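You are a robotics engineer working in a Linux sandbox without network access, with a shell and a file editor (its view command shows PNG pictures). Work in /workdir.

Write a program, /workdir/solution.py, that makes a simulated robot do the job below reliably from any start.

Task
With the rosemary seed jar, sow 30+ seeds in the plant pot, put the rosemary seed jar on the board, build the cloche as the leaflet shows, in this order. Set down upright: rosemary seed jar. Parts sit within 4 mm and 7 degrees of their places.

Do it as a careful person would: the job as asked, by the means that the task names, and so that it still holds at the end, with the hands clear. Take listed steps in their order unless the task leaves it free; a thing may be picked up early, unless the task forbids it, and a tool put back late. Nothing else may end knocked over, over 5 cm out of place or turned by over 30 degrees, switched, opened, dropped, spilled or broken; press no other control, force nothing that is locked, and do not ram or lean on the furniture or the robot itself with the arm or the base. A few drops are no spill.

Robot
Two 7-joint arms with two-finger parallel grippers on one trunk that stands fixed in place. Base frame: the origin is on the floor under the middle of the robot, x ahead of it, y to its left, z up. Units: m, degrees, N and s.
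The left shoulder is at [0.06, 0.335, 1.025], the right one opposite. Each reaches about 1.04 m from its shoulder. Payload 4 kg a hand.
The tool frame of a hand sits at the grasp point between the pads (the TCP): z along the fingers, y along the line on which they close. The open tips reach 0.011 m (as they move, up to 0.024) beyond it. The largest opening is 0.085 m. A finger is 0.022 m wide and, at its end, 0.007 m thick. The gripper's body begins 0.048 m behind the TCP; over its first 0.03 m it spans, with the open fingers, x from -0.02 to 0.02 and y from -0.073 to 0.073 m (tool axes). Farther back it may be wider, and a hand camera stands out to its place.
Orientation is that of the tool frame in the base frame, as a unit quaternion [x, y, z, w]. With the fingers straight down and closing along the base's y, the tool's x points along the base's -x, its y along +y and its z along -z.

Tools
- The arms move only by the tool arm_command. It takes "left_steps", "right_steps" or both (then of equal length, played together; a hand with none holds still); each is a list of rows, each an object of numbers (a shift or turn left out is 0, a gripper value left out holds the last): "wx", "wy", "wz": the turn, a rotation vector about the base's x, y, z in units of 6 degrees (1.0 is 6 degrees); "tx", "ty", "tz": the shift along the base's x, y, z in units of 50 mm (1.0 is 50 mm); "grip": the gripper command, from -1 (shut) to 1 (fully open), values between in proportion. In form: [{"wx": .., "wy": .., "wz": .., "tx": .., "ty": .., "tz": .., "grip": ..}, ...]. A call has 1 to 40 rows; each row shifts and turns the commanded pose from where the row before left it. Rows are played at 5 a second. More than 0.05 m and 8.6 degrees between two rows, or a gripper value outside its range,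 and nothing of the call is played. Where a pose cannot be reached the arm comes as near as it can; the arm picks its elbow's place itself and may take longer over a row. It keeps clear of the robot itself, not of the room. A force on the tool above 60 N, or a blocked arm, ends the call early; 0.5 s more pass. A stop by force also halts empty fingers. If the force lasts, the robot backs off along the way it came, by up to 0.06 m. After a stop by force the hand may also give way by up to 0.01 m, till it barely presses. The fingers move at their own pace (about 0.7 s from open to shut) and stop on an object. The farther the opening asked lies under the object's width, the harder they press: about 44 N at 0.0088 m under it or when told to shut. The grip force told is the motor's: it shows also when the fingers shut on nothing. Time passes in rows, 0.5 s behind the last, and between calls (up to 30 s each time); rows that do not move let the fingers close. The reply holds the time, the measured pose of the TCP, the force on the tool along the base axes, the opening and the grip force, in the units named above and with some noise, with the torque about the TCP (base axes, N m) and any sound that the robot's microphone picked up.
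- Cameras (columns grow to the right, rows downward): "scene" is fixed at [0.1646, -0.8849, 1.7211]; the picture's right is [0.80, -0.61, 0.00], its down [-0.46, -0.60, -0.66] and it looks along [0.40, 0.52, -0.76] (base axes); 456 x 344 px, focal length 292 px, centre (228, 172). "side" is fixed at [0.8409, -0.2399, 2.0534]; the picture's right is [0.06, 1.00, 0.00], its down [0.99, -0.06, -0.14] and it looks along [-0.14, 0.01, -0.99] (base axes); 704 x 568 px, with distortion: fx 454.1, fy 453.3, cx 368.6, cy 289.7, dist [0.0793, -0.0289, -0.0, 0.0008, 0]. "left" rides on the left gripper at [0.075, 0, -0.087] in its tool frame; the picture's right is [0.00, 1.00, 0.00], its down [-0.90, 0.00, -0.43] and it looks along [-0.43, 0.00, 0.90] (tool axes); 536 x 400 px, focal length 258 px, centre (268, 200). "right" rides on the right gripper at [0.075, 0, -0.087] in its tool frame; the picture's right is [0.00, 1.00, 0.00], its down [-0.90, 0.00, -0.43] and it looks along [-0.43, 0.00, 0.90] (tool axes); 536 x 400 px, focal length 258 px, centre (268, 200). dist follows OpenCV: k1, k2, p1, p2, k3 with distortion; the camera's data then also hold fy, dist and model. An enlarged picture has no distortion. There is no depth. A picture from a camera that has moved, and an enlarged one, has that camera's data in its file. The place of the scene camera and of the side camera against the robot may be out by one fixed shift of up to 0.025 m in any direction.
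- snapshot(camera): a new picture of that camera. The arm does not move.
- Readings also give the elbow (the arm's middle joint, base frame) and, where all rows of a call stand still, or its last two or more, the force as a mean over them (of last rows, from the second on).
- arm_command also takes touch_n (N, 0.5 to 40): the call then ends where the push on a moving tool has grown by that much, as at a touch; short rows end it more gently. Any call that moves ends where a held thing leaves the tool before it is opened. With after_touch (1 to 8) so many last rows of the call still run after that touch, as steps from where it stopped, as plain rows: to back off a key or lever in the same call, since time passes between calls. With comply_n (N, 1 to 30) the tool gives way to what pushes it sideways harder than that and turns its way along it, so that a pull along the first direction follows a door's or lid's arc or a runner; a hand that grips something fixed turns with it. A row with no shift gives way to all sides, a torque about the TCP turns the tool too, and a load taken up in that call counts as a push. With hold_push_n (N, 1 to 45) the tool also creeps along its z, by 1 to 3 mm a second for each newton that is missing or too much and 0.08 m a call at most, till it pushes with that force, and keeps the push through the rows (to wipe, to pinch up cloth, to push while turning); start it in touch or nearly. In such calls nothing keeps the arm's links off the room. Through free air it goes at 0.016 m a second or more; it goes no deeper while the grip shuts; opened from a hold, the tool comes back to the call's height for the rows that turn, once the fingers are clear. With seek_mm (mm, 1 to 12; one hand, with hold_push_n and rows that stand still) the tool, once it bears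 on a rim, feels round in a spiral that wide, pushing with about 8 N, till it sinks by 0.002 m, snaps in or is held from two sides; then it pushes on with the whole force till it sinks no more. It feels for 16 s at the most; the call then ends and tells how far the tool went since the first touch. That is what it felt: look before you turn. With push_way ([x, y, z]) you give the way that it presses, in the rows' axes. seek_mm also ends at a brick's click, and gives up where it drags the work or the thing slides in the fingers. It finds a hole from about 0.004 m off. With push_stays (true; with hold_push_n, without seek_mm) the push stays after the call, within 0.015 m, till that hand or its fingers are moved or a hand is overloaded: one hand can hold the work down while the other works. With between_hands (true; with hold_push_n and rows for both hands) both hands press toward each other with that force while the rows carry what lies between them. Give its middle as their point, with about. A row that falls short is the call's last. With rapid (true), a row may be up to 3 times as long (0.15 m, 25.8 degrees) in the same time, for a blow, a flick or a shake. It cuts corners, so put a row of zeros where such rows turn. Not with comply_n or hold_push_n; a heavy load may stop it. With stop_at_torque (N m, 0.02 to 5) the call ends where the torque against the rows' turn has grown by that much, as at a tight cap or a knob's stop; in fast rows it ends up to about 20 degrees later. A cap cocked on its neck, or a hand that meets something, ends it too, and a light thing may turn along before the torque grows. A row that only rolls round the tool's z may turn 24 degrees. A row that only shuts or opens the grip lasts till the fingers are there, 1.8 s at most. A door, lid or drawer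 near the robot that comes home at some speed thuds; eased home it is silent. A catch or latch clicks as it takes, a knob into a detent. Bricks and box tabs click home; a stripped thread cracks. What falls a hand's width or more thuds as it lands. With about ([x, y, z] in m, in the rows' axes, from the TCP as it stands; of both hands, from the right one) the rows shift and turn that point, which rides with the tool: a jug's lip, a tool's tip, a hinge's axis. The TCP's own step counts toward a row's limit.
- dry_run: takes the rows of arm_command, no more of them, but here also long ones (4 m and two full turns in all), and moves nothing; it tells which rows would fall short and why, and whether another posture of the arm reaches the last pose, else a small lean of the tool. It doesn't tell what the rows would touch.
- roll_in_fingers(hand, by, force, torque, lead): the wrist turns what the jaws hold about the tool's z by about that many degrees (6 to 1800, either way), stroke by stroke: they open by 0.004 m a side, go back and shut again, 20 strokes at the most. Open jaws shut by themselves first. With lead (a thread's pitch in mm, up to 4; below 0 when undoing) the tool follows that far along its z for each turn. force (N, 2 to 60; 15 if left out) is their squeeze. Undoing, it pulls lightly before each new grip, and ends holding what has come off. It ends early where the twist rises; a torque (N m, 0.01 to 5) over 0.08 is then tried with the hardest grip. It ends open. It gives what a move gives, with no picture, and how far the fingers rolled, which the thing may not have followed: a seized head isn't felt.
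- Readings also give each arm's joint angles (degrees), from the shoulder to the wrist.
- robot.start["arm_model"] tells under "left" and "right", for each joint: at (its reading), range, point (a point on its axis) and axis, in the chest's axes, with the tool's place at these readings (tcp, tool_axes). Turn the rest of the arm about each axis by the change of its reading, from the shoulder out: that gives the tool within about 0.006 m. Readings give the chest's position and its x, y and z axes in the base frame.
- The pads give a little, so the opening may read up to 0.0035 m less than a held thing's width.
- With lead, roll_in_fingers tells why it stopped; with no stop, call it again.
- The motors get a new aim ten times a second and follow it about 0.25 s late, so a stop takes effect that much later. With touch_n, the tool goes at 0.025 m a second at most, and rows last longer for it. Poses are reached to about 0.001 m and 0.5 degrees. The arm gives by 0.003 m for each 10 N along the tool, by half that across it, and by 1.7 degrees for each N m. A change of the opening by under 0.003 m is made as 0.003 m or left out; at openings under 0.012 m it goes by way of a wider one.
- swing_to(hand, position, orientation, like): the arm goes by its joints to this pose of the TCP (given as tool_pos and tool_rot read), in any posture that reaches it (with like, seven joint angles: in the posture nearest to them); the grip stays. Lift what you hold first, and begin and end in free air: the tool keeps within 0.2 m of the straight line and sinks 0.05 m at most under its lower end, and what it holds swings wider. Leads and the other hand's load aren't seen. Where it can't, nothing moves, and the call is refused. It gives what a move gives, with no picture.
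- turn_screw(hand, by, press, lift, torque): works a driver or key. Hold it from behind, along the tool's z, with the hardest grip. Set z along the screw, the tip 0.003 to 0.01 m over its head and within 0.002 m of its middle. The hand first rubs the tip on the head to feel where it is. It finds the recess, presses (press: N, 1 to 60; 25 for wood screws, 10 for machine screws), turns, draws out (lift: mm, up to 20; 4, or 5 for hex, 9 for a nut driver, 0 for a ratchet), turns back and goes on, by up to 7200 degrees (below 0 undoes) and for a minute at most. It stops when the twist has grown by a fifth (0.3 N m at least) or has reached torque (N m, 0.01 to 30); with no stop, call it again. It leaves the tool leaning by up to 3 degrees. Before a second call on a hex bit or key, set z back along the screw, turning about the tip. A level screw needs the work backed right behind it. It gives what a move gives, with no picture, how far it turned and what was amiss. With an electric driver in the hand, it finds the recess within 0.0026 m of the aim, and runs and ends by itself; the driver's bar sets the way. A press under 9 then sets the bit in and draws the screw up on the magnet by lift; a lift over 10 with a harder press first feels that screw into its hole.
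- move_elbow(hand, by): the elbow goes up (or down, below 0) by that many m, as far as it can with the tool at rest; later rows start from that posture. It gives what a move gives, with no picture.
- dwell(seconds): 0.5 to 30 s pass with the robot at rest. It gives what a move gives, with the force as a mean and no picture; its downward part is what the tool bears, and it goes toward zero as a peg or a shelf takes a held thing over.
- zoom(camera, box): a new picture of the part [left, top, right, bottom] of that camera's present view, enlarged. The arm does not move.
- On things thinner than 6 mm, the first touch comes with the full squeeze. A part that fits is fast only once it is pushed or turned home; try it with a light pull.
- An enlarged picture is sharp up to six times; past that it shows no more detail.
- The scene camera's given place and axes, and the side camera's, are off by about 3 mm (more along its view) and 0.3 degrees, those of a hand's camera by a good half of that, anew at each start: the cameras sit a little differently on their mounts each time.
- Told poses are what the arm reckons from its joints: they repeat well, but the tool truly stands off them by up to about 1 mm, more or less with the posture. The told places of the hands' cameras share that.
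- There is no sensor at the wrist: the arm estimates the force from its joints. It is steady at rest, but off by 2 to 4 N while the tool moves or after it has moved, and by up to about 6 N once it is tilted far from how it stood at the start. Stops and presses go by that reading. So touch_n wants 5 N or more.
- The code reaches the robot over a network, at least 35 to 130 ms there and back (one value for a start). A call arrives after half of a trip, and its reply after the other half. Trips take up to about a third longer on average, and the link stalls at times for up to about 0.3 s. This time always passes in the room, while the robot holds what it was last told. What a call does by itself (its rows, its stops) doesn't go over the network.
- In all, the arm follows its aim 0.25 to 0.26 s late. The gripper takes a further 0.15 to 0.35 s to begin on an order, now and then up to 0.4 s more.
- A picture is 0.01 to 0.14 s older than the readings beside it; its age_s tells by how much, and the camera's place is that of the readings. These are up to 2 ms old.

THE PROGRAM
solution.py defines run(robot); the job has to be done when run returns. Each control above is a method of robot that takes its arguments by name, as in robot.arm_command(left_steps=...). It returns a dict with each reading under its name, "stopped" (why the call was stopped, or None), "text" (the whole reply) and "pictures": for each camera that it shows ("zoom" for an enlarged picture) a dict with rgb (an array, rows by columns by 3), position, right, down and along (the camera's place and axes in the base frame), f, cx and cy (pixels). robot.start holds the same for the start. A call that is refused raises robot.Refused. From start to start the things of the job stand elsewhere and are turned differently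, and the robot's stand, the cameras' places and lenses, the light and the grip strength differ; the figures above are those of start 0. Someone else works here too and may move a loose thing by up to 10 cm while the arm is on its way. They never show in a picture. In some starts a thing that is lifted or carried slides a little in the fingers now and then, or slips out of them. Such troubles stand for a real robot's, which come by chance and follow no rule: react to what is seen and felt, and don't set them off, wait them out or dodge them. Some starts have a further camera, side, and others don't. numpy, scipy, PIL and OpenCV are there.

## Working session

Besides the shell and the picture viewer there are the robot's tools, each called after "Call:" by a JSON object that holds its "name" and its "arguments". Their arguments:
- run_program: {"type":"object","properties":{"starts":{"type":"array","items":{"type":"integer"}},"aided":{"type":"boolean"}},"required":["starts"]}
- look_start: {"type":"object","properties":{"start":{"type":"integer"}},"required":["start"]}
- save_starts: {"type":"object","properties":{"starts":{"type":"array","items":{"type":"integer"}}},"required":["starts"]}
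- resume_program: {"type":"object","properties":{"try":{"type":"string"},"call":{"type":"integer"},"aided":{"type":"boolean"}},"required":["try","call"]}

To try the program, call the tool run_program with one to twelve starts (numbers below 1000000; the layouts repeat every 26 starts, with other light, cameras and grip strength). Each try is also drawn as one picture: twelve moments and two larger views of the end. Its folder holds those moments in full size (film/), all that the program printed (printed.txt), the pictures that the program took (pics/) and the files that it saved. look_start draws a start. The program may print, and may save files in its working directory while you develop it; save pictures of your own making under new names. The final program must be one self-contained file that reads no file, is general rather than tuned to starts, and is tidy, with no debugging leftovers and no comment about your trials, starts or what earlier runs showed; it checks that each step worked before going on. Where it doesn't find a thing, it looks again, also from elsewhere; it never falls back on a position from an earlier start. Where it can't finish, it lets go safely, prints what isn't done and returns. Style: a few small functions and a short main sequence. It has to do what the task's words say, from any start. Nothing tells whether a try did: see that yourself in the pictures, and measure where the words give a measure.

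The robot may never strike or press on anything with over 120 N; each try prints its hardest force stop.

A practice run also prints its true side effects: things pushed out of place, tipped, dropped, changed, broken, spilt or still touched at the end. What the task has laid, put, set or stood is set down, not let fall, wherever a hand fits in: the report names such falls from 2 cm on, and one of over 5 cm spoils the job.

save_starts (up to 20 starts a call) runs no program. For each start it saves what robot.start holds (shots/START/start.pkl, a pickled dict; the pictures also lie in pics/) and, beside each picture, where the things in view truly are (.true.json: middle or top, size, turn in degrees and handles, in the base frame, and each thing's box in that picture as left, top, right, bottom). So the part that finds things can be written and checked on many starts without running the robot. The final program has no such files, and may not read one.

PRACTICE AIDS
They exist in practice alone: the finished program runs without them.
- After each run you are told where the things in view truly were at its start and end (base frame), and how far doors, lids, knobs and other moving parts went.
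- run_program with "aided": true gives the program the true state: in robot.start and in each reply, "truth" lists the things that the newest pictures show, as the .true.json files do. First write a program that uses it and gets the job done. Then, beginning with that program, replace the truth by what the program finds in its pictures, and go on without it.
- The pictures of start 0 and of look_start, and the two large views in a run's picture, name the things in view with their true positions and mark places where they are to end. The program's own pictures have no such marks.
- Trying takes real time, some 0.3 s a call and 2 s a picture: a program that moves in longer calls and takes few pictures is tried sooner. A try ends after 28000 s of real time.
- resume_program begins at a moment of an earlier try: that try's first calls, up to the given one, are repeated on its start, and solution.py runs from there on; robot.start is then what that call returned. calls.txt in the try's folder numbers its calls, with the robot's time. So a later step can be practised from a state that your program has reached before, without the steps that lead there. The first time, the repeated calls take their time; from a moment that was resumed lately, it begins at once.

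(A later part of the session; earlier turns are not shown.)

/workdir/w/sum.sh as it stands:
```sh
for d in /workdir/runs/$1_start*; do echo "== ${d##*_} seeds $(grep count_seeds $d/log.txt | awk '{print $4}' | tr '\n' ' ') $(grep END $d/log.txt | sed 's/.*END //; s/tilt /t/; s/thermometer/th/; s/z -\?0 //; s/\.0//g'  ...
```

```bash
cd /workdir; cat src/c_eyes.py
```

```text
# ---------------------------------------------------------------- what things look like

def ring(radius, height, count=32, arc=180, thick=0.0):
    """Outline points of a level circle as rows of place, tangent and the radius of the wire."""
    a = np.radians(arc) * ((np.arange(count) + 0.5) / count * 2 - 1)
    cos, sin, one = np.cos(a), np.sin(a), np.ones(count)
    return np.c_[radius * cos, radius * sin, height * one, -sin, cos, 0 * one, thick * one]


def line(start, end, count=8, thick=0.0):
    way, share = np.subtract(end, start), (np.arange(count) + 0.5) / count
    return np.c_[start + np.outer(share, way), np.tile(way / np.linalg.norm(way), (count, 1)), thick * np.ones(count)]


def flanks(low, high, radii, count=8):
    """The two sides of an upright cylinder or cone."""
    return np.vstack([line(low * Z, high * Z, count, side * np.linspace(*radii, count)) for side in (1, -1)])


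def frame(half_x, half_y, height, counts):
    corners = [(x * half_x, y * half_y, height) for x, y in ((1, -1), (1, 1), (-1, 1), (-1, -1), (1, -1))]
    return np.vstack([line(a, b, count) for a, b, count in zip(corners, corners[1:], 2 * counts)])


def shifted(parts, by):
    return np.vstack(parts) + np.r_[by, 0, 0, 0, 0]


def mirrored(start, end, count, by):
    return np.vstack([line(start, end, count), line(np.multiply(start, by), np.multiply(end, by), count)])


# Outline points, patches (colour and points), the weight of each, and whether the look's x turns to the camera.
# Each row of `least` is enough to accept it: a share of the outline and of the first patch, which glare may wash out.
Look = namedtuple('Look', 'outline patches weights least round')


def look_of(least, outline, patches=(), is_round=True):
    return Look(np.vstack(outline), [(colour, points[:, :3]) for colour, _, points in patches],
                np.array([1] + [weight for _, weight, _ in patches]), np.atleast_2d(least), is_round)


def tinted(colour, weight, inside, outside):
    return [(colour, weight, np.vstack(inside)), (colour, -weight, outside)]


PADS = [mirrored(start, end, count, (1, -1, 1)) for start, end, count in (
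    ((0.011, 0.0441, 0.0082), (0.011, 0.0494, 0.0082), 6), ((0.011, 0.0441, -0.0255), (0.011, 0.0494, -0.0255), 6),
    ((0.011, 0.0442, -0.024), (0.011, 0.0442, 0.008), 10), ((0.011, 0.0493, -0.024), (0.011, 0.0493, 0.008), 10),
    ((0.006, 0.0429, 0.0118), (-0.007, 0.0429, 0.0118), 10), ((-0.0108, 0.0429, -0.024), (-0.0108, 0.0429, 0.006), 16))]
ROUND_SOCKET = [ring(0.008, 0, 24), ring(0.0044, 0, 16)]
SLOT = [frame(0.0077, 0.012, 0, (8, 6)), frame(0.0022, 0.0068, 0, (8, 4))]
POT_RIM = [ring(0.0476, 0.0819, 64, thick=0.002)], tinted('dark', 0.7, ring(0.0476, 0.082), ring(0.0508, 0.083))
DISH_RIM = np.vstack([ring(0.0837, 0.0219, 48), ring(0.0789, 0.0219, 48)])
LOOKS = {
    'pads': look_of(0.3, PADS, is_round=False),
    'board': look_of(0.3, [frame(0.28, 0.1, 0, (20, 48))], is_round=False),
    'dish': look_of([(0.42, 0.3), (0.54, 0)], [DISH_RIM, ring(0.0837, 0, 12, 70)],
                    tinted('blue', 0.3, ring(0.072, 0.015, 16), ring(0.105, 0.01, 12))),
    'dish under glass': look_of(0.25, [DISH_RIM[np.abs(DISH_RIM[:, 0]) < 0.045]]),
    'sockets': look_of(0.3, [shifted(ROUND_SOCKET, (SOCKET_RADIUS, 0, SOCKET_TOP)),
                             shifted(SLOT, (-SOCKET_RADIUS, 0, SOCKET_TOP))], is_round=False),
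    'stake hole': look_of(0.3, [frame(0.0028, 0.0067, 0, (8, 4))], is_round=False),
    'thermometer hole': look_of(0.4, [ring(0.0034, 0, 16)]),
    'stake socket': look_of(0.3, SLOT, is_round=False),
    'thermometer socket': look_of(0.3, ROUND_SOCKET + [flanks(-0.02, 0, (0.008, 0.008), 4)]),
    'pot': look_of([(0.45, 0.6), (0.65, 0.4)], POT_RIM[0],
                   [('soil', 0.5, np.vstack([ring(0.012, 0.075, 8), ring(0.025, 0.075, 16)]))] + POT_RIM[1], is_round=False),
    'jar': look_of([(0.4, 0.5), (0.58, 0)],
                   [ring(0.0152, 0.070, 40, thick=0.0017), ring(0.0152, 0.070, 24, thick=-0.0017),
                    flanks(0.004, 0.056, (0.0201, 0.0201))],
                   tinted('green', 0.3, ring(0.0152, 0.071, 16), ring(0.024, 0.071, 8))),
    'dome': look_of([(0.35, 0.3), (0.5, 0)],
                    [ring(0.0189, 0.186), ring(0.0132, 0.186, 24), flanks(0.16, 0.184, (0.0188, 0.0188), 6),
                     ring(0.0733, 0.0027, 24, thick=0.0017), ring(0.0733, 0.0027, 24, thick=-0.0017)],
                    tinted('green', 0.3, [ring(0.016, 0.186, 12), ring(0.018, 0.176, 6, 50)], ring(0.035, 0.18, 12))),
    'plug': look_of([(0.35, 0.3), (0.56, 0)],
                    [ring(0.0177, 0.025), flanks(0.014, 0.024, (0.0188, 0.0188), 4), ring(0.0188, 0.0128, 12, 60)],
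                    tinted('yellow', 0.3, [ring(0.015, 0.025, 12), ring(0.018, 0.019, 6, 50)], ring(0.034, 0.02, 12))),
    'holder': look_of(0.35, [frame(0.0198, 0.07, 0.029, (24, 12)), shifted([ring(0.0034, 0.029, 10)], ROD_OFFSET * Y),
                             shifted([frame(0.0028, 0.0067, 0.029, (4, 2))], -ROD_OFFSET * Y)], is_round=False),
    'stake': look_of(0.38, [frame(0.0015, 0.009, 0.115, (8, 4))] + [
        mirrored((0.0015, y, 0.085), (0.0015, y, 0.113), 4, (-1, 1, 1)) for y in (0.009, -0.009)], is_round=False),
    'thermometer': look_of([(0.46, 0.5), (0.6, 0)], [ring(0.0058, 0.115, 20), flanks(0.095, 0.114, (0.0068, 0.0068))],
                           tinted('red', 0.3, [ring(0.004, 0.115, 4), ring(0.0068, 0.111, 6, 60)], ring(0.012, 0.115, 12))),
    'held pot': look_of(0.5, *POT_RIM, is_round=False),
    'held stake': look_of(0.45, [mirrored((0.0015, 0.006, 0.0005), (0.0015, 0.006, 0.025), 10, (-1, 1, 1)),
                                 line((-0.0012, 0.006, 0), (0.0012, 0.006, 0), 10)],
                          tinted('tan', 0.3, line((0, 0.006, 0.0004), (0, 0.006, 0.004)),
                                 line((0, 0.006, -0.0004), (0, 0.006, -0.004))), is_round=False),
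    'held thermometer': look_of(0.3, [mirrored((0, 0.0007, 0.0002), (0, 0.0024, 0.004), 10, (1, -1, 1)),
                                      flanks(0.005, 0.064, (0.0025, 0.0025), 12), ring(0.0006, 0.0003, 4, 60),
                                      ring(0.0069, 0.0719, 12, 60), flanks(0.074, 0.09, (0.0069, 0.0069), 4)]),
}
LOOKS.update({'held ' + name: LOOKS[name]._replace(least=np.array([[0.28]])) for name in ('jar', 'dome', 'plug')})
LOOKS['holder from near'] = LOOKS['holder']._replace(least=np.array([[0.25]]))

# Hue with its tolerance in degrees, and the saturation that counts in full.
COLOURS = {'blue': (200, 35, 0.2), 'green': (150, 55, 0.22), 'yellow': (51, 22, 0.5), 'red': (2, 14, 0.45),
           'tan': (35, 20, 0.5)}


# ---------------------------------------------------------------- pictures

def ramp(value, low, high):
    return np.clip((value - low) / (high - low), 0, 1)


class View:
    """A picture with its camera, and its maps of edges and colours."""

    def __init__(self, picture, eye, turn=Rot.identity()):
        self.rgb, self.eye, self.f = picture['rgb'].astype(np.float32), eye, picture['f']
        self.axes = turn.apply([picture['right'], picture['down'], picture['along']])
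        self.centre = np.array([picture['cx'], picture['cy']]) - 0.5
        self.maps = {}

    def local(self, points):
        return (points - self.eye) @ self.axes.T

    def pixels(self, local):
        return self.centre + self.f * local[..., :2] / np.maximum(local[..., 2:], 0.01)

    def edges(self):
        """Edge direction as a doubled angle; its length is near 1 on the crest of any clear edge."""
        smooth = cv2.GaussianBlur(np.sqrt(self.rgb), (0, 0), 1.0)
        dx, dy = (cv2.Scharr(smooth, -1, *order) / 32 for order in ((1, 0), (0, 1)))
        xx, yy, xy = (dx * dx).sum(2), (dy * dy).sum(2), (dx * dy).sum(2)
        floor = 0.02 + 3 * np.percentile(xx + yy, 30)
        return ((xx - yy + 2j * xy) / (cv2.dilate(xx + yy, np.ones((3, 3))) + floor)).astype(np.complex64)

    def soil(self):
        """Where the picture is dark and crumbly."""
        grey = np.sqrt(self.rgb).mean(2)
        crumbs = np.abs(gaussian_filter(grey, 1.5) - gaussian_filter(grey, 4))
        return ramp(gaussian_filter(crumbs, 4), 0.1, 0.2) * ramp(gaussian_filter(grey, 4), 9, 7.5)

    def redness(self):
        return self.rgb[..., 0] - self.rgb[..., 1]

    def grey(self):
        return self.rgb.mean(2)

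    def dark(self):
        """Where the picture is dark but for thin glints."""
        return ramp(cv2.morphologyEx(self.grey(), cv2.MORPH_OPEN, np.ones((11, 11))), 80, 50)

    def colour(self, name):
        hue, saturation, value = cv2.split(cv2.cvtColor(cv2.blur(self.rgb, (3, 3)) / 255, cv2.COLOR_RGB2HSV))
        wanted, tolerance, full = COLOURS[name]
        return (ramp(np.abs((hue - wanted + 180) % 360 - 180), tolerance, tolerance / 2)
                * ramp(saturation, 0.6 * full, full) * ramp(value, 0.04, 0.1))

    def layer(self, name, blur):
        if (name, blur) not in self.maps:
            if blur:
                made = gaussian_filter(self.layer(name, 0), blur) * (np.sqrt(1 + blur) if name == 'edges' else 1)
            else:
                made = self.colour(name) if name in COLOURS else getattr(self, name)()
            self.maps[name, blur] = made
        return self.maps[name, blur]

    def sample(self, name, local, blur=0):
        at = self.pixels(local)
        return map_coordinates(self.layer(name, blur), [at[..., 1], at[..., 0]], order=int(blur < 2))


def turns(poses):
    """The rotations of poses, each given as foot, tilt as a level rotation vector, yaw, and squash along x."""
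    return (Rot.from_rotvec(poses[..., 3:6] * [1, 1, 0], degrees=True)
            * Rot.from_rotvec(poses[..., 3:6] * Z, degrees=True))


def placing(view, look, poses):
    """For each pose, the look's axes and its foot in the camera's frame."""
    if look.round:
        poses = np.c_[poses[:, :5], bearing(view.eye - poses[:, :3]), poses[:, 6]]
    axes = view.axes @ turns(poses).as_matrix() * (1 - poses[:, None, 6:] * X)
    return axes.transpose(0, 2, 1), view.local(poses[:, None, :3])


def outline_at(view, look, axes, feet):
    """The outline's points in the camera's frame, and their normals in the picture as complex numbers."""
    points, wire = look.outline[:, :3] @ axes + feet, look.outline[:, 6:]
    normals = np.cross(points, look.outline[:, 3:6] @ axes)
    square = (normals ** 2).sum(-1, keepdims=True)
    return (points + normals * wire / np.sqrt(np.maximum(square - wire ** 2, 1e-5)),
            normals[..., 0] + 1j * normals[..., 1] + 1e-12)


def match(view, look, poses, blur=0):
    """For each pose, the share of the outline that lies on edges and of each patch that has its colour."""
    axes, feet = placing(view, look, poses)
    points, normals = outline_at(view, look, axes, feet)
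    shares = [(view.sample('edges', points, blur) * normals.conj() / normals).real]
    shares += [view.sample(colour, spots @ axes + feet, blur) for colour, spots in look.patches]
    return np.column_stack([share.mean(1) for share in shares])


def fit(view, look, pose, reach, gain=0.0):
    """The best pose near a guess, or None where the look isn't there: a grid search, then differential evolution.

    Each row of reach is the largest change of the pose in one way. The guess stays unless it is beaten by `gain`.
    """
    size = np.linalg.norm(look.outline[:, :3], axis=1).max()
    spans, step = np.linalg.norm(reach * np.r_[1, 1, 1, np.radians([size] * 3), size], axis=1), 0.001
    while np.prod(2 * np.ceil(spans / step) + 1) > 20000:
        step *= 1.2
    counts = np.ceil(spans / step)
    tries = np.array(list(itertools.product(*[np.arange(-n, n + 1) / n for n in counts])))
    blur, random = 0.1 * step * view.f / max(0.1, view.local(pose[:3])[2]), np.random.default_rng(0)
    for shrink in 0.85 ** np.arange(30):
        scores = match(view, look, pose + tries @ reach, min(2, int(blur * shrink))) @ look.weights
        order = np.argsort(0.02 * (tries ** 2).sum(1) - scores)
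        elite = tries[order[:80]]
        a, b, c = random.choice(elite, (3, 800))
        tries = np.vstack([elite, a + 0.6 * (b - c) + 0.3 * shrink * random.normal(size=a.shape) / counts]).clip(-1, 1)
    poses = np.array([pose, pose + elite[0] @ reach])
    shares = match(view, look, poses)
    best = np.argmax(shares @ look.weights + (gain, 0))
    return poses[best] if (shares[best, :look.least.shape[1]] >= look.least).all(1).any() else None


def ways(level=0.0, up=0.0, yaw=0.0, tilt=0.0, pivot=0.0, squash=0.0):
    """The reach of a fit along the base's axes; it tilts about a point `pivot` above the foot."""
    sizes = np.array([level, level, up, tilt, tilt, yaw, squash])
    reach = np.diag(sizes)
    reach[3, 1], reach[4, 0] = np.radians(tilt) * pivot, -np.radians(tilt) * pivot
    return reach[sizes > 0]


class Camera:
    """A hand's camera; the pads in its first picture tell where on the hand it really sits."""

    def __init__(self, arm):
        self.arm, self.first, self.to_tool = arm, arm.robot.start['pictures'][arm.hand], arm.rot.inv()
        self.size = np.array(self.first['rgb'].shape[1::-1])
        told = self.to_tool.apply(self.first['position'] - arm.pos)
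        pads = fit(View(self.first, told, self.to_tool), LOOKS['pads'], np.zeros(7), ways(0.006, 0.008))
        self.mount = told if pads is None else told - pads[:3]

    @property
    def eye(self):
        return self.arm.pos + self.arm.rot.apply(self.mount)

    def enlarge(self, low, high):
        reply = self.arm.robot.zoom(camera=self.arm.hand, box=np.r_[low, high].astype(int).tolist())
        return View(reply['pictures']['zoom'], self.eye)

    def whole(self):
        """The whole view, put together from its four quarters enlarged."""
        half = self.size // 2
        rows = [[self.enlarge(half * (x, y), half * (x + 1, y + 1)) for x in (0, 1)] for y in (0, 1)]
        view = rows[0][0]
        view.rgb = np.vstack([np.hstack([tile.rgb for tile in row]) for row in rows])
        return view

    def close_up(self, look, poses):
        """A picture that holds the look at all these poses, and the part of the look that is in view."""
        lens = View(self.first, self.eye, self.arm.rot * self.to_tool)
        points = outline_at(lens, look, *placing(lens, look, poses))[0]
        at = lens.pixels(points)
        inside = ((at[0] > 0) & (at[0] < self.size)).all(1)
        if inside.mean() < 0.3:
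            return None, None
        at = at[:, inside].reshape(-1, 2).clip(0, self.size)
        shares = 1 / 6, lens.f * 0.08 / np.median(points[..., 2]) / self.size[1], *(1.15 * np.ptp(at, axis=0) / self.size)
        box = self.size * min(1, max(shares))
        low = ((at.min(0) + at.max(0) - box) / 2).clip(0, self.size - box)
        return self.enlarge(low, low + box), look._replace(outline=look.outline[inside])

    def measure(self, name, foot, reach, yaw=0.0, axis=Z, squash=0.0, gain=0.0):
        """The pose of a look near a guess, or None where it isn't there."""
        guess = np.r_[foot, Rot.align_vectors([axis], [Z])[0].as_rotvec(degrees=True)[:2], yaw, squash]
        view, look = self.close_up(LOOKS[name], guess + np.vstack([0 * guess, reach, -reach]))
        return view and fit(view, look, guess, reach, gain)
```

```bash
cd /workdir; cat src/d_paths.py; cat src/y_dev.py; cat build.sh
```

```text
# ---------------------------------------------------------------- the bench and the ways over it

class Bench:
    """The arms, and where the foot of each thing was last seen and how it was turned."""

    def __init__(self, robot):
        self.arms = [Arm(robot, 'left'), Arm(robot, 'right')]
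        self.at, self.yaw, self.blind = {}, {}, []

    def other(self, arm):
        return self.arms[arm is self.arms[0]]

    def cylinders(self, *left_out):
        """What the arms keep clear of: the things, the robot's trunk and the leaflet's side of the table."""
        rows = [(*p[:2], radius, p[2] + top) for name, p in self.at.items() if name not in left_out
                for radius, top in SHAPES.get(name, [])]
        rows += [(0, 0, 0.05, 2.0)] + [(0.06, y, 0.12, 0.89) for y in (-0.35, -0.12, 0.12, 0.35)]
        if 'holder' in self.at:
            along, across = heading(self.yaw['holder'] + 90), heading(self.yaw['holder'])
            rows += [(*(self.at['holder'] + u * along + v * across)[:2], 0.012, self.at['holder'][2] + HOLDER_TOP)
                     for u in np.linspace(-0.061, 0.061, 8) for v in (-0.01, 0.01)]
        if 'board' in self.at:
            x, y = self.at['board'][:2]
            rows += [(x + dx, y - dy, 0.05, 1.07) for dx in (-0.06, 0, 0.06) for dy in np.arange(0.356, 0.7, 0.1)]
        return np.array(rows)

    def height_over(self, name, start, end):
        """Lowest height of a thing's foot that clears all that stands between two places."""
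        cylinders = self.cylinders(name)
        line = np.linspace(start[:2], end[:2], 40)
        gaps = np.linalg.norm(line[:, None] - cylinders[:, :2], axis=-1).min(0) - cylinders[:, 2]
        height = cylinders[gaps < SHAPES[name][0][0] + 0.02, 3].max(initial=BOARD) + (0.03 if name in RODS else 0.015)
        return max(height, JAR_ALOFT) if name == 'jar' else height

    def outward(self, name):
        """From the dish's middle toward a rod's socket."""
        return heading(self.yaw['dish']) * (1 if name == 'thermometer' else -1)

    def seat(self, name):
        """Where a part's foot is to end."""
        base, height = SEATS[name]
        return self.at[base] + height * Z + (SOCKET_RADIUS * self.outward(name) if name in RODS else 0)

    def free_spots(self):
        """The places on the board with most room around them."""
        cylinders, yaw = self.cylinders('jar'), self.yaw['board']
        spots = np.array([self.at['board'] + u * heading(yaw) + v * heading(yaw + 90)
                          for u in np.arange(-0.24, 0.245, 0.015) for v in np.arange(-0.06, 0.065, 0.02)])
        room = (np.linalg.norm(spots[:, None, :2] - cylinders[:, :2], axis=-1) - cylinders[:, 2]).min(1)
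        return spots[room > 0.75 * room.max()]


def tcp_for(name, foot, rot):
    return foot + GRIPS[name].height * Z - rot.apply(GRIPS[name].reach * Z)


def leaving(pos, rot, back):
    """From a pose back along the fingers, then up."""
    away = pos - back * rot.apply(Z)
    return [(pos, rot), (away, rot), (at_height(away, max(away[2] + 0.01, HIGH)), rot)]


def yaws_for(name, slot=0.0):
    """The fingers are in line with the flat stake's slot; a hand that lies low comes from the robot's side only."""
    if name == 'stake':
        return [slot % 180 - 90]
    return range(-60, 61, 12) if GRIPS[name].roll else range(-96, 97, 12)


def fetch_leg(bench, name, lean):
    """From high up to a stand-off, on to the grasp, and up with the thing; not from where it was lost from sight."""
    grip, foot, paths = GRIPS[name], bench.at[name], []
    lifted = at_height(foot, bench.height_over(name, foot, bench.seat(name)))
    yaws = yaws_for(name, bench.yaw['holder'])
    failed = [yaw for place, yaw in bench.blind if apart(place, foot) < 0.01]
    for yaw in [yaw for yaw in yaws if all(abs(yaw - other) > 18 for other in failed)] or yaws:
        rot = attitude(yaw, lean, grip.roll)
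        paths.append(leaving(tcp_for(name, foot, rot), rot, grip.standoff)[::-1] + [(tcp_for(name, lifted, rot), rot)])
    return Leg(paths, bench.cylinders(name), grip.opening)


def place_leg(bench, name, lean):
    """Across to above the seat, down, and away; the pot must not hide a rod's socket from the camera."""
    grip, paths = GRIPS[name], []
    seats = bench.free_spots() if name == 'jar' else [bench.seat(name)]
    yaws = yaws_for(name, bench.yaw['dish'])
    if name in RODS:
        yaws = [yaw for yaw in yaws if heading(yaw) @ bench.outward(name) < 0.1]
    for yaw, seat in itertools.product(yaws, seats):
        rot, above = attitude(yaw, lean, grip.roll), at_height(seat, bench.height_over(name, bench.at[name], seat))
        paths.append([(tcp_for(name, above, rot), rot)] + leaving(tcp_for(name, seat, rot), rot, 0.07))
    return Leg(paths, bench.cylinders(name, *['pot'] * (name in RODS)), grip.opening)


def pour_leg(bench):
    """The jar's mouth stays over the pot's middle and sinks while the hand rolls, and back."""
    grip, paths = GRIPS['jar'], []
    mouth = attitude(0, grip.leans[0], 180).inv().apply((0.086 - grip.height) * Z)
    for yaw, way in itertools.product(yaws_for('jar'), (1, -1)):
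        path = []
        for roll in np.linspace(0, 160, 11):
            rot = attitude(yaw, np.interp(roll, (0, 90, 160), (grip.leans[0], 76, 93)), 180 + way * roll)
            height = np.interp(roll, (0, 90, 125, 150), (JAR_ALOFT + 0.086 - MAT, 0.175, 0.147, 0.137))
            path.append((bench.at['pot'] + height * Z - rot.apply(mouth), rot))
        paths.append(path + path[-2::-1])
    return Leg(paths, bench.cylinders('jar', 'pot'), 0.04)


def plans_for(bench, name):
    """The legs that take a thing to its seat, for each lean of the hand."""
    for lean in GRIPS[name].leans:
        pouring = [pour_leg(bench)] if name == 'jar' else []
        yield [fetch_leg(bench, name, lean), *pouring, place_leg(bench, name, lean)]


def pose_plan(bench, pos, rot):
    return [Leg([[(np.array(pos), rot)]], bench.cylinders(), 0.085)]


def rise(arm):
    if arm.pos[2] < HIGH - 0.02:
        arm.move(at_height(arm.pos, HIGH))


def park(bench, arm):
    """Out of the way at its own side, with its camera on the board."""
    spot = (0.32, 0.56 * arm.side, 1.25)
    if np.linalg.norm(arm.pos - spot) > 0.02:
        _, posture, path = best_way(arm, pose_plan(bench, spot, attitude(-50 * arm.side, 58, 180)), swing=True)
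        arm.swing(*path[0], posture)


def begin(bench, plans):
    """Swings an arm to the start of the first easy plan, or else of the easiest; the other arm parks."""
    for arm in bench.arms:
        rise(arm)
    options = []
    for rank, legs in enumerate(plans):
        for arm in bench.arms:
            cost, posture, path = best_way(arm, legs, swing=True)
            options.append((cost + 3 * rank, posture, path, arm))
        cost, posture, path, arm = min(options, key=lambda option: option[0])
        if cost < 5:
            break
    if cost > 200:
        raise Trouble('no arm has a clear way')
    park(bench, bench.other(arm))
    arm.swing(*path[0], posture)
    return arm, path


# ======================= development hooks
import pickle, time, builtins, traceback
NAMES={'rosemary seed jar':'jar','plant pot':'pot','cloche dish':'dish','plant stake':'stake','stem thermometer':'thermometer','clear dome':'dome','vent plug':'plug','stake holder':'holder','cloche leaflet':'leaflet','cloche board':'board'}
D=dict(n=0,T={},last={},t=0,pic=None,score=0,calls=0,bench=None,rel=None)
def log(*a):
    with open('log.txt','a') as f: builtins.print(f"{D['t']:5.0f} c{D['calls']}",*a,file=f)
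def print(*a): log('PRINT',*a); builtins.print(*a)
def mm(v): return '['+' '.join('%.1f'%(1000*x) for x in v)+']'
class Spy:
    def __init__(s,r): s.r=r; s.start=r.start; s.Refused=r.Refused
    def __getattr__(s,k):
        def call(**a):
            D['calls']+=1
            try: r=getattr(s.r,k)(**a)
            except s.r.Refused as e: log('REFUSED',k,e); raise
            D['t']=r.get('t',D['t'])
            if k=='zoom':
                D['pic']=r['pictures']['zoom']; D['T']={NAMES[t['name']]:t for t in r.get('truth') or [] if t['name'] in NAMES and 'centre' in t}
                held=[a.load.name for a in D['bench'].arms if a.load] if D['bench'] else []
                for t in r.get('truth') or []:
                    if 'centre' not in t: continue
                    n=NAMES.get(t['name'],t['name']); o=D['last'].get(n)
                    if n not in held and o and np.linalg.norm(np.subtract(t['centre'],o['centre']))>0.0025: log('MOVED',n,mm(np.subtract(t['centre'],o['centre'])),'yaw',t['yaw']-o['yaw'],'tilt',t['tilt'])
                    D['last'][n]=None if n in held else t
            elif r['stopped'] or 'out of reach' in r['text'] or any(w in r['text'] for w in ('sound','heard','thud','click')):
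                h='left' if 'left_steps' in a or a.get('hand')=='left' else 'right'
                extra=[l[:90] for l in r['text'].split('\n') if not l.startswith(('head pan','t:','left_','right_','chest','left joints','right joints','truth','stopped'))]
                log('stop:',str(r['stopped'])[:60],'F',r[h+'_wrist_force'],'w',r[h+'_width'],extra)
            return r
        return call
_fit=fit
def fit(view,look,pose,reach,gain=0.0):
    p=_fit(view,look._replace(least=np.array([[-9.0]])),pose,reach,gain); s=match(view,look,p[None])[0]
    D['fit']=(p,s@look.weights,s,pose); return p if (s[:look.least.shape[1]]>=look.least).all(1).any() else None
def truth_for(name,pose):
    T=D['T']; ax=turns(pose).apply(Z); base=name.replace('held ','').replace(' under glass','').replace(' from near','')
    if name.endswith('socket') and 'dish' in T:
        d=T['dish']; return pose[:3]-np.r_[d['centre'][:2],d['foot_top_z'][0]+SOCKET_TOP]-SOCKET_RADIUS*heading(d['yaw'])*(1 if name[0]=='t' else -1),d
    if name=='sockets': base='dish'
    if name=='board' and 'board' not in T: base='dish'
    if base not in T: return None,None
    t=T[base]; h=(t['foot_top_z'][1]-t['foot_top_z'][0])/2
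    return np.r_[(pose[:3]+h*ax-t['centre'])[:2],pose[2]-t['foot_top_z'][name=='board' and base=='board']],t
_measure=Camera.measure
def measure(self,name,foot,reach,yaw=0.0,axis=Z,squash=0.0,gain=0.0):
    D['fit']=None; r=_measure(self,name,foot,reach,yaw,axis,squash,gain); arm=self.arm
    if D['fit'] is None: log('  see',name,'out of view'); return r
    p,s,o,guess=D['fit']; e,t=truth_for(name,p); D['n']+=1; tag='%03d_%s'%(D['n'],name.replace(' ','-'))
    held=bool(arm.load and arm.load.name==name.replace('held ',''))
    cv2.imwrite(tag+'.png',D['pic']['rgb'][:,:,::-1])
    pickle.dump(dict({k:v for k,v in D['pic'].items() if k!='rgb'},name=name,eye=self.eye,guess=guess,reach=reach,pose=p,score=s,outline=o[0],shares=o,truth=D['T'],err=e,held=held,tcp=arm.pos,quat=arm.rot.as_quat(),ok=r is not None,ctx=D.get('ctx'),load=arm.load and arm.load.name),open(tag+'.pkl','wb'))
    x=''
    if e is not None:
        x='err '+mm(e)
        if not LOOKS[name].round and 'pot' not in name: x+=' dyaw %.1f'%((p[5]-t['yaw']+90)%180-90)
        if name=='pot' and p[6]: x+=' squash %.3f'%p[6]
        if name=='thermometer': x+=' tilt %.1f/%s'%(np.hypot(*p[3:5]),t['tilt'])
        if held: x+=' tilt %.1f/%s'%(np.hypot(*p[3:5]),t['tilt'])
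    log('  see' if r is not None else '  NOT',tag,' '.join('%.2f'%x for x in o[:2]),'d',mm(p[:3]-guess[:3]),x,'w %.1f f %.1f'%(1000*arm.read('width'),arm.read('finger_force')) if held else '')
    return r
Camera.measure=measure
_whole=Camera.whole
def whole(self):
    v=_whole(self); D['n']+=1; tag='%03d_whole'%D['n']; cv2.imwrite(tag+'.png',v.rgb[:,:,::-1].astype(np.uint8))
    pickle.dump(dict(name='whole',eye=v.eye,f=v.f,cx=v.centre[0]+0.5,cy=v.centre[1]+0.5,right=v.axes[0],down=v.axes[1],along=v.axes[2],truth=D['T']),open(tag+'.pkl','wb')); return v
Camera.whole=whole
def traced(f,show=None):
    def g(*a,**k):
        old=D.get('ctx'); D['ctx']=f.__name__
        try: r=f(*a,**k)
        finally: D['ctx']=old
        if show: log(f.__name__,show(r,*a))
        return r
    return g
_send=Arm.send
def send(self,rows,**o):
    a=self.aim; r=_send(self,rows,**o)
    if not r and self.aim is not a: log('REBASE',mm(self.pos-a[0]),'%.1f'%np.degrees((self.rot*a[1].inv()).magnitude()),np.degrees(self.joints).round().tolist())
    return r
Arm.send=send
def desc(r):
    e=r.as_euler('ZYZ',degrees=True); return f'y{e[0]:.0f} l{180-e[1]:.0f}'
_best=best_way
def best_way(arm,legs,swing):
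    r=_best(arm,legs,swing); D.setdefault('costs',[]).append(arm.hand[0]+'%.0f'%r[0]); return r
begin=traced(begin,lambda r,*a:(r[0].hand,desc(r[1][0][1]),D.pop('costs')))
bring_over=traced(bring_over,lambda r,b,arm,*a:(desc(arm.rot),D.pop('costs')))
lower=traced(lower,lambda r,arm,h,*a:(r,'foot %.4f aim %.4f'%(arm.foot[2],h),arm.read('wrist_force').tolist()))
count_seeds=traced(count_seeds,lambda r,*a:'%.0f'%r)
sits=traced(sits,lambda r,b,arm,n:(n,bool(r)))
search,close_in,inspect=traced(search),traced(close_in),traced(inspect)
watch=traced(watch)
_Bench=Bench
def Bench(robot):
    D['bench']=_Bench(robot); return D['bench']
_run=run
def run(robot):
    try: _run(Spy(robot))
    except Exception: print('EXC',traceback.format_exc()[-900:])
    L=D['last']
    if L.get('dish'):
        d=L['dish']; c=np.array(d['centre'])
        for n,u in(('pot',0),('stake',-1),('thermometer',1),('dome',0),('plug',0)):
            if L.get(n): log('END',n,mm((L[n]['centre']-c-u*SOCKET_RADIUS*heading(d['yaw']))[:2]),'z %.0f'%(1000*(L[n]['foot_top_z'][0]-d['foot_top_z'][0]-SEATS[n][1]-DISH_FLOOR*(n=='plug'))),'tilt',L[n]['tilt'])
cd /workdir; cat src/a_base.py src/b_arm.py src/c_eyes.py src/d_paths.py src/e_steps.py > w/clean.py
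if [ "$1" = clean ]; then cp w/clean.py solution.py; else cat w/clean.py src/y_dev.py > solution.py; fi
python -c "import ast;ast.parse(open('solution.py').read())"; wc -l w/clean.py
```

```bash
cd /workdir; cat src/e_steps.py
```

```text
# ---------------------------------------------------------------- finding the things

LOOKOUTS = [(0.45, 0.0), (0.60, 0.0), (0.36, 0.0), (0.50, 0.22), (0.50, -0.22)]
FIRST_HEIGHTS = {'thermometer': BOARD + HOLDER_FLOOR, 'jar': MAT, 'pot': MAT}

# How far from its guess a thing is looked for: level, in height (from near only) and in yaw.
REACHES = {'board': (0.1, 0, 10), 'holder': (0.016, 0.004, 8), 'dish': (0.012, 0, 0), 'thermometer': (0.016, 0, 0),
           'stake': (0.008, 0, 4)}


def locate(bench, arm, name, guess=None, look=None, leeway=1.0):
    """Looks for a thing near a guess, or near where it was last seen, and notes where it is.

    The thermometer may lean, and then its top counts. A pot that has been held may still be a little oval.
    """
    guess = bench.at[name] if guess is None else guess
    level, up, yaw = leeway * np.array(REACHES.get(name, (0.012, 0.005, 0)))
    near = np.linalg.norm(guess - arm.camera.eye) < 0.36
    tilt, squash = 7 * (name == 'thermometer'), 0.03 * (name == 'pot' and name in bench.yaw)
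    pose = arm.camera.measure(look or name, guess, ways(level, up * near, yaw, tilt, ROD_LENGTH, squash),
                              bench.yaw.get(name, 0), squash=squash)
    if pose is None:
        return False
    bench.at[name] = pose[:3] + ROD_LENGTH * at_height(turns(pose).apply(Z), 0)
    if yaw:
        bench.yaw[name] = pose[5]
    if name == 'holder':
        bench.at['stake'] = pose[:3] - ROD_OFFSET * heading(pose[5] + 90) + HOLDER_FLOOR * Z
        bench.at['thermometer'][2] = bench.at['stake'][2]
    return True


def search(bench, arm, view, name):
    """Tries the likeliest places of a wide picture in enlarged ones."""
    height = bench.at[name][2] if name in bench.at else FIRST_HEIGHTS.get(name, BOARD)
    grid = np.array([(x, y, height, 0, 0, 0, 0) for x in np.arange(0.42, 1.12, 0.004)
                     for y in np.arange(-0.55, 0.65, 0.004)])
    scores = np.concatenate([match(view, LOOKS[name], part, 2) for part in np.array_split(grid, 10)]) @ LOOKS[name].weights
    for _ in range(4):
        best = grid[np.argmax(scores), :3]
        if locate(bench, arm, name, best):
            return True
        scores[np.linalg.norm(grid[:, :3] - best, axis=1) < 0.03] = -np.inf
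    return False


def find_dish(bench, arm, view):
    """Its sockets tell how it is turned; once they may be hidden, they are asked only if it has moved."""
    before = bench.at.get('dish')
    if not search(bench, arm, view, 'dish'):
        return False
    if 'dish' in bench.yaw and apart(before, bench.at['dish']) < 0.008:
        bench.at['dish'] = before
        return True
    pose = arm.camera.measure('sockets', bench.at['dish'], ways(0.004, 0, 180))
    if pose is not None:
        bench.yaw['dish'] = pose[5]
    return pose is not None


def find(bench, arm, view, name):
    """The dish leads to the board, and the thermometer to the holder with the stake."""
    if name == 'dish':
        return find_dish(bench, arm, view)
    if name == 'board':
        if 'dish' not in bench.yaw:
            return False
        bench.yaw.setdefault('board', bench.yaw['dish'])
        return locate(bench, arm, 'board', bench.at['dish'])
    if name == 'stake':
        if 'board' not in bench.yaw or not search(bench, arm, view, 'thermometer'):
            return False
        across = heading(bench.yaw.setdefault('holder', bench.yaw['board']) + 90)
        return locate(bench, arm, 'holder', bench.at['thermometer'] - ROD_OFFSET * across - HOLDER_FLOOR * Z)
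    return search(bench, arm, view, name)


def lookouts(bench, places=LOOKOUTS):
    """Brings an arm to one place above the table after another."""
    for x, y in places:
        yield begin(bench, [pose_plan(bench, (x, y, 1.28), attitude(0, 36, 180))])[0]


def survey(bench, names, optional=()):
    """Finds things, from as many lookouts as it takes."""
    missing = [*optional, *names]
    for arm in lookouts(bench):
        view = arm.camera.whole()
        missing = [name for name in missing if not find(bench, arm, view, name)]
        if not missing:
            break
    if set(missing) & set(names):
        raise Trouble('not found standing: ' + ', '.join(missing))


def count_seeds(bench, arm):
    """The number of seeds that show on the soil, by the area of their colour."""
    if not locate(bench, arm, 'pot'):
        return 0
    view, _ = arm.camera.close_up(LOOKS['pot'], np.r_[bench.at['pot'], 0, 0, 0, 0][None])
    pitch = 0.0003
    grid = np.array(list(itertools.product(np.arange(-0.04, 0.04, pitch), repeat=2)))
    soil = bench.at['pot'] + np.insert(grid[np.linalg.norm(grid, axis=1) < 0.038], 2, 0.078, axis=1)
    redness, grey = (view.sample(layer, view.local(soil)) for layer in ('redness', 'grey'))
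    return (redness - np.median(redness) > 10 + 0.3 * np.median(grey)).sum() * pitch ** 2 / SEED_AREA


# ---------------------------------------------------------------- taking and carrying

PLAY = {'jar': ways(0.007, 0.010, tilt=10, pivot=0.06), 'pot': ways(0.007, 0.010, tilt=8, pivot=0.082),
        'stake': ways(0.001, 0, tilt=7, pivot=0.114), 'thermometer': ways(0.001, 0.008, tilt=10, pivot=0.114),
        'dome': ways(0.005, 0.008, tilt=7, pivot=0.18), 'plug': ways(0.006, 0.007)}


def inspect(arm):
    """Measures how the held thing lies in the fingers."""
    name = arm.load.name
    for leeway in (1, 2) if arm.read('width') > GRIPS[name].empty else ():
        pose = arm.camera.measure('held ' + name, arm.foot, leeway * PLAY[name], bearing(arm.rot.apply(Y)),
                                  arm.rot.apply(arm.load.axis), squash=0.06 * (name == 'pot'), gain=0.15 * (name in RODS))
        if pose is not None:
            return arm.hold(name, pose[:3], turns(pose).apply(Z))
    raise Setback(f'the {name} has slipped')


def carry(arm, poses, **speed):
    """Moves with a load; where the robot stops for a slip, goes on only if the load is still there."""
    for pose in poses:
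        for _ in range(4):
            stopped = arm.move(*pose, **speed)
            if not stopped:
                break
            arm.wait(0.7)
            inspect(arm)
        if stopped:
            raise Setback(stopped)


def pose_for(arm, foot, rot=None, axis=Z):
    """The pose of the TCP, turned as little as can be from rot, that has the load's foot and axis as given."""
    rot = arm.aim[1] if rot is None else rot
    rot = Rot.align_vectors([axis], [rot.apply(arm.load.axis)])[0] * rot
    return foot - rot.apply(arm.load.foot), rot


def lift(arm, height):
    if height > arm.foot[2] + 0.002:
        carry(arm, [pose_for(arm, at_height(arm.foot, height))], step=0.015, turn=3)


def close_in(bench, arm, name, path):
    """Goes to the grasp in short moves, and looks before each that the thing is still there."""
    grip, rot = GRIPS[name], path[0][1]
    landmark, look = ('holder', 'holder from near') if name == 'stake' else (name, name)
    arm.grip(grip.opening)
    if grip.roll and not locate(bench, arm, landmark):
        raise Setback(f'the {name} is not where it was')
    for share in (1, 0.65, 0.3, 0):
        stopped = arm.move(tcp_for(name, bench.at[name], rot) - share * grip.standoff * rot.apply(Z), rot,
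                           step=0.03 if share == 1 else 0.012)
        if stopped or not locate(bench, arm, landmark, look=look, leeway=1 if share == 1 else 0.3):
            arm.shift((share - 1) * grip.standoff * rot.apply(Z), step=0.012)
            bench.blind.append((bench.at[name], bearing(rot.apply(Z))))
            raise Setback(stopped or f'the {name} is not where it was')
    arm.move(tcp_for(name, bench.at[name], rot), step=0.004)


def fetch(bench, name):
    """Takes a thing and lifts it; gives the arm and the lean of its hand."""
    arm, path = begin(bench, plans_for(bench, name))
    close_in(bench, arm, name, path)
    arm.grip(GRIPS[name].squeeze)
    arm.wait(0.8)
    arm.hold(name, bench.at[name], Z)
    arm.taken_as = path[0][1]
    carry(arm, [(arm.aim[0] + (0.04 if name in RODS else 0.018) * Z, arm.aim[1])], step=0.008)
    inspect(arm)
    bench.at[name] = at_height(arm.foot, bench.at[name][2])
    lift(arm, bench.height_over(name, arm.foot, bench.seat(name)))
    return arm, np.degrees(np.arccos(-path[0][1].apply(Z)[2]))


def cross_over(bench, arm, foot, rot, axis=Z):
    """Carries the load upright to a place, high enough for all that stands between."""
    height = max(foot[2], arm.foot[2], bench.height_over(arm.load.name, arm.foot, foot))
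    lift(arm, height)
    carry(arm, [pose_for(arm, at_height(foot, height), rot, axis), pose_for(arm, foot, rot, axis)], step=0.018, turn=3)
    inspect(arm)


def bring_over(bench, arm, lean, aside=0.0, axis=Z):
    """Carries the load to above its seat; gives the seat."""
    name = arm.load.name
    _, _, path = best_way(arm, [place_leg(bench, name, lean)], swing=False)
    above, seat = (pos - tcp_for(name, 0 * Z, rot) for pos, rot in path[:2])
    cross_over(bench, arm, above + aside, path[0][1], axis)
    return seat


def line_up(arm, foot, axis=Z):
    """Sets the load's foot and axis, and takes up what the arm falls short."""
    carry(arm, [pose_for(arm, foot, axis=axis)], step=0.008, turn=2)
    for _ in range(3):
        if apart(arm.foot, foot) > 0.0003:
            arm.shift(foot - arm.foot, step=0.008)
    if apart(arm.foot, foot) > 0.002:
        raise Setback('the arm falls short')


def lower(arm, height, step=0.002, touch=6):
    """Straight down till the load's foot is at that height; tells whether it met something before."""
    return bool(arm.shift((height - arm.foot[2]) * Z, step=step, touch_n=touch))


def release(bench, arm):
    """Opens and draws away; beside the tapered pot the hand first sinks back to where there is room."""
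    name, foot, grip = arm.load.name, arm.foot, GRIPS[arm.load.name]
    arm.grip(grip.opening)
    arm.load, bench.at[name], bench.yaw[name] = None, foot, bearing(arm.rot.apply(Y))
    if name == 'pot':
        arm.move(at_height(arm.pos, foot[2] + grip.height - 0.003), step=0.004)
    arm.shift(arm.rot.apply(-0.08 * Z) if grip.roll else 0.04 * Z, step=0.012)


def insert(arm, hole, mouth, yaw, axis=Z):
    """Sights a hole and lowers the held rod into it; where it misses, the touch tells its tip's height."""
    name = arm.load.name
    for _ in range(5):
        inspect(arm)
        seen = arm.camera.measure(hole, mouth, ways(0.005, 0, 3 * (name == 'stake')), yaw)
        if seen is None:
            raise Setback(f'the {hole} is not where it was')
        line_up(arm, seen[:3] + 0.02 * Z, axis)
        if not lower(arm, mouth[2] - 0.015) or arm.foot[2] < mouth[2] - 0.008:
            return
        arm.hold(name, at_height(arm.foot, mouth[2]), arm.rot.apply(arm.load.axis))
        arm.shift(0.022 * Z, step=0.004)
    raise Setback(f'the {name} does not go into the {hole}')


def put_back(bench, arm, home):
    """The load may have slid unseen, so it goes back high and comes down by touch."""
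    name = arm.load.name
    height = max(arm.foot[2], bench.height_over(name, arm.foot, home)) + 0.02
    way = [pose_for(arm, at_height(arm.foot, height)), pose_for(arm, at_height(home, height), arm.taken_as),
           pose_for(arm, home + 0.047 * Z, arm.taken_as)]
    for pose in way:
        for _ in range(3):
            if not arm.move(*pose, step=0.015, turn=3):
                break
    if name in RODS:
        with suppress(Setback):
            insert(arm, name + ' hole', home + (HOLDER_TOP - HOLDER_FLOOR) * Z, bench.yaw['holder'])
    if lower(arm, home[2] - 0.003, step=0.003) and name == 'pot':
        arm.hold(name, at_height(arm.foot, home[2]), Z)


def let_go(bench):
    """Puts what a hand may still hold back where it was taken, and lifts the hands."""
    for arm in bench.arms:
        if arm.load:
            name = arm.load.name
            home = bench.at[name]
            if arm.read('width') > GRIPS[name].empty:
                put_back(bench, arm, home)
            release(bench, arm)
            bench.at[name] = home
        rise(arm)


# ---------------------------------------------------------------- the steps

def pour(bench, arm, lean):
    """Empties the jar over the pot's middle, after a last look at the pot with the jar on its side."""
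    _, _, path = best_way(arm, [pour_leg(bench), place_leg(bench, 'jar', lean)], swing=False)
    cross_over(bench, arm, at_height(bench.at['pot'], JAR_ALOFT), path[0][1])
    carry(arm, path[1:6])
    planned = bench.at['pot']
    if not locate(bench, arm, 'pot'):
        carry(arm, path[4::-1])
        raise Setback('the pot is not where it was')
    path = [(pos + bench.at['pot'] - planned, rot) for pos, rot in path]
    carry(arm, path[6:9])
    carry(arm, path[9:12], turn=3)
    arm.wait(1.0)
    carry(arm, path[12:], turn=8)
    inspect(arm)


def watch(bench, arm, name):
    """Asks the parked hand's camera whether a thing that the load hides has been moved."""
    before, watcher = bench.at[name], bench.other(arm)
    seen = locate(bench, watcher, name) or search(bench, watcher, watcher.camera.whole(), name)
    if seen and apart(bench.at[name], before) > 0.01:
        raise Setback(f'the {name} was moved')
    bench.at[name] = before


def settle(arm, height, step=0.002):
    """Sets the load down, and sees that it stands upright and as low as its seat."""
    lower(arm, height - 0.005, step)
    inspect(arm)
    if arm.foot[2] > height + 0.005 or arm.rot.apply(arm.load.axis)[2] < np.cos(np.radians(5)):
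        raise Setback(f'the {arm.load.name} caught on something')


def set_jar(bench, arm, lean):
    pour(bench, arm, lean)
    spot = bring_over(bench, arm, lean)
    line_up(arm, spot + 0.012 * Z)
    inspect(arm)
    line_up(arm, spot + 0.008 * Z)
    settle(arm, spot[2])
    release(bench, arm)


def set_pot(bench, arm, lean):
    seat = bring_over(bench, arm, lean)
    line_up(arm, seat + 0.018 * Z)
    watch(bench, arm, 'dish')
    inspect(arm)
    line_up(arm, seat + 0.014 * Z)
    settle(arm, seat[2], step=0.0015)
    release(bench, arm)


def set_rod(bench, arm, lean):
    """The rod passes the pot's rim a little to the outside, and drops the last bit as the fingers cannot follow."""
    name = arm.load.name
    out = bench.outward(name)
    tilt = 0.04 * out * (name == 'thermometer')
    mouth = bring_over(bench, arm, lean, 0.004 * out, Z + tilt) + (SOCKET_TOP - DISH_FLOOR) * Z
    line_up(arm, mouth + 0.022 * Z + 0.003 * out, Z + tilt)
    insert(arm, name + ' socket', mouth, bench.yaw['dish'], Z + tilt)
    release(bench, arm)


def set_dome(bench, arm, lean):
    """The dome passes the rods' tops midway between them, as they may lean, and is centred below them.

    The dish is seen least well along the camera's view, so after a touch the dome is tried farther and nearer.
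    """
    out = bench.outward('thermometer')
    aside = out * (0.0025 + out @ ((bench.at['stake'] + bench.at['thermometer']) / 2 - bench.at['dish']))
    bring_over(bench, arm, lean)
    for nudge in (0, 0.0025, -0.0025, 0):
        if not locate(bench, arm, 'dish', look='dish under glass'):
            raise Setback('the dish is not where it was')
        seat = bench.seat('dome')
        line_up(arm, seat + aside + 0.128 * Z)
        if not lower(arm, seat[2] + 0.03, step=0.005):
            line_up(arm, seat + nudge * heading(bearing(arm.rot.apply(Z))) + 0.024 * Z)
            lower(arm, seat[2] - 0.006, step=0.003)
            if arm.foot[2] < seat[2] + 0.004:
                return release(bench, arm)
        arm.shift((seat[2] + 0.13 - arm.foot[2]) * Z, step=0.01)
        inspect(arm)
    raise Setback('the dome does not go down')


def press(arm, top):
    """Pushes down on a place with the shut fingertips."""
    arm.grip(0)
    arm.move(top + 0.014 * Z - arm.aim[1].apply(FINGERTIP), step=0.012)
    arm.shift(-0.034 * Z, step=0.002, touch_n=38)
    arm.shift(0.06 * Z, step=0.012)
    arm.grip(0.085)


def set_plug(bench, arm, lean):
    """The plug is started in its hole from the grip, and then pushed home."""
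    bring_over(bench, arm, lean)
    for _ in range(3):
        if not locate(bench, arm, 'dome', look='held dome'):
            raise Setback('the dome is not where it was')
        seat = bench.seat('plug')
        line_up(arm, seat + 0.016 * Z)
        lower(arm, seat[2] - 0.006, touch=14)
        inspect(arm)
        if arm.foot[2] < seat[2] + 0.009:
            release(bench, arm)
            return press(arm, seat + 0.025 * Z)
        arm.shift(0.025 * Z, step=0.004)
        inspect(arm)
    raise Setback('the plug does not go in')


SETTERS = {'jar': set_jar, 'pot': set_pot, 'stake': set_rod, 'thermometer': set_rod, 'dome': set_dome, 'plug': set_plug}


def sits(bench, arm, name):
    """Whether the thing is seen standing in its place."""
    seat = at_height(bench.at[name], bench.at['board'][2]) if name == 'jar' else bench.seat(name)
    if not locate(bench, arm, name, seat):
        return False
    return apart(bench.at[name], seat) < (0.014 if name in RODS else 0.006) and abs(bench.at[name][2] - seat[2]) < 0.004


def put(bench, name):
    """Takes a thing to its place; after a setback, looks around and starts over."""
    for _ in range(4):
        try:
            arm, lean = fetch(bench, name)
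            SETTERS[name](bench, arm, lean)
            if sits(bench, arm, name) or any(sits(bench, arm, name) for arm in lookouts(bench, LOOKOUTS[:2])):
                return
            print(f'The {name} does not sit in its place.')
        except Setback as setback:
            print(f'Setback: {setback}.')
            let_go(bench)
        survey(bench, [name], optional=['pot' if name == 'jar' else SEATS[name][0]])
    raise Trouble(f'the {name} could not be put in its place')


def sow(bench):
    for _ in range(2):
        put(bench, 'jar')
        if any(count_seeds(bench, arm) >= SEEDS_WANTED for arm in lookouts(bench, LOOKOUTS[1::-1])):
            return
    raise Trouble('too few seeds show in the pot')


def run(robot):
    bench = Bench(robot)
    to_do = list(GRIPS)
    try:
        survey(bench, ['dish', 'board', 'stake', 'dome', 'plug', 'jar', 'pot'])
        while to_do:
            if to_do[0] == 'jar':
                sow(bench)
            else:
                put(bench, to_do[0])
            to_do.pop(0)
        print('Done: the seeds are sown, the jar is on the board and the cloche is built.')
    except (Trouble, robot.Refused) as trouble:
        print(f'Stopped: {trouble}. Not done: {", ".join(to_do)}.')
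    let_go(bench)
```

```bash
cd /workdir; cat w/show.py | head -40; ls runs/034_start79; python w/show.py 2 600 034s79/009 034s79/010; sh w/sum.sh 034
```

```text
exec(open('/workdir/w/eye.py').read())
ims=[]; size=int(sys.argv[2])
for a in sys.argv[3:]:
    run,n=a.split('/'); r,s=run.split('s')
    for c in recs('*',f'{r}_start{s}',False):
        if c['tag'].split('/')[1].startswith(n):
            c['rgb']=cv2.imread('/workdir/runs/'+c['tag'].replace('_s','_start',1)+'.png')[:,:,::-1]
            v=view(c); im=cv2.resize((255*(v.rgb[:,:,::-1]/255)**0.8).astype(np.uint8),None,fx=size/v.rgb.shape[1],fy=size/v.rgb.shape[1],interpolation=cv2.INTER_AREA)
            if c['name'] in LOOKS:
                for p in px(v,LOOKS[c['name']],c['pose'])*size/v.rgb.shape[1]: cv2.circle(im,(int(p[0]*4),int(p[1]*4)),4,(255,0,255),-1,cv2.LINE_AA,2)
            cv2.putText(im,c['tag'][4:],(3,14),0,0.45,(0,255,255),1); ims.append(im)
mont(ims,'/workdir/w/o.png',int(sys.argv[1]))
001_whole.pkl
001_whole.png
002_dish.pkl
002_dish.png
003_sockets.pkl
003_sockets.png
004_board.pkl
004_board.png
005_thermometer.pkl
005_thermometer.png
006_holder.pkl
006_holder.png
007_dome.pkl
007_dome.png
008_plug.pkl
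008_plug.png
009_jar.pkl
009_jar.png
010_pot.pkl
010_pot.png
calls.txt
film
film.png
log.txt
pics
printed.txt
solution.py
== start74 seeds 165  pot [1 -2] t0;stake [0 0.5] t0;th [1 -3.5] z -1 t4;dome [1 -1] t0;plug [2 -1] t0;
== start75 seeds 156  pot [0 2] t0;stake [-0 1.5] t1;th [-1 -2.5] t4;dome [2 0] t0;plug [2 -1] t0;
== start76 seeds 137  pot [0 -1] t0;stake [0 1.5] t1;th [2 -2.5] z -1 t5;dome [1 1] t0;plug [1 1] t0;
== start77 seeds 95  pot [-2 0] t0;stake [-0.1 -0.7] t0;th [2.1 2.7] z -1 t4;dome [0 0] t0;plug [0 0] t0;
== start78 seeds 104  pot [-2 0] t0;stake [-1 -0.5] t0;th [0 -2.5] t4;dome [1 -1] t0;plug [2 -1] t0;
== start79 seeds  pot [243 67] z -32 t0;stake [-47 174.5] z -3 t2;th [46 296.5] z -4 t4;dome [2 -194] z -7 t0;plug [49 151] z -181 t0;
== start80 seeds 141  pot [0 -2] z 1 t1;stake [-0.1 -1.7] z 2 t2;th [1.1 2.7] z 1 t4;dome [0 1] z 1 t1;plug [-1 1] z 1 t1;
== start81 seeds 201  pot [-1 2] t0;stake [-0 -0.5] t0;th [0 -3.5] z -1 t4;dome [-1 1] t0;plug [0 1] t0;
```

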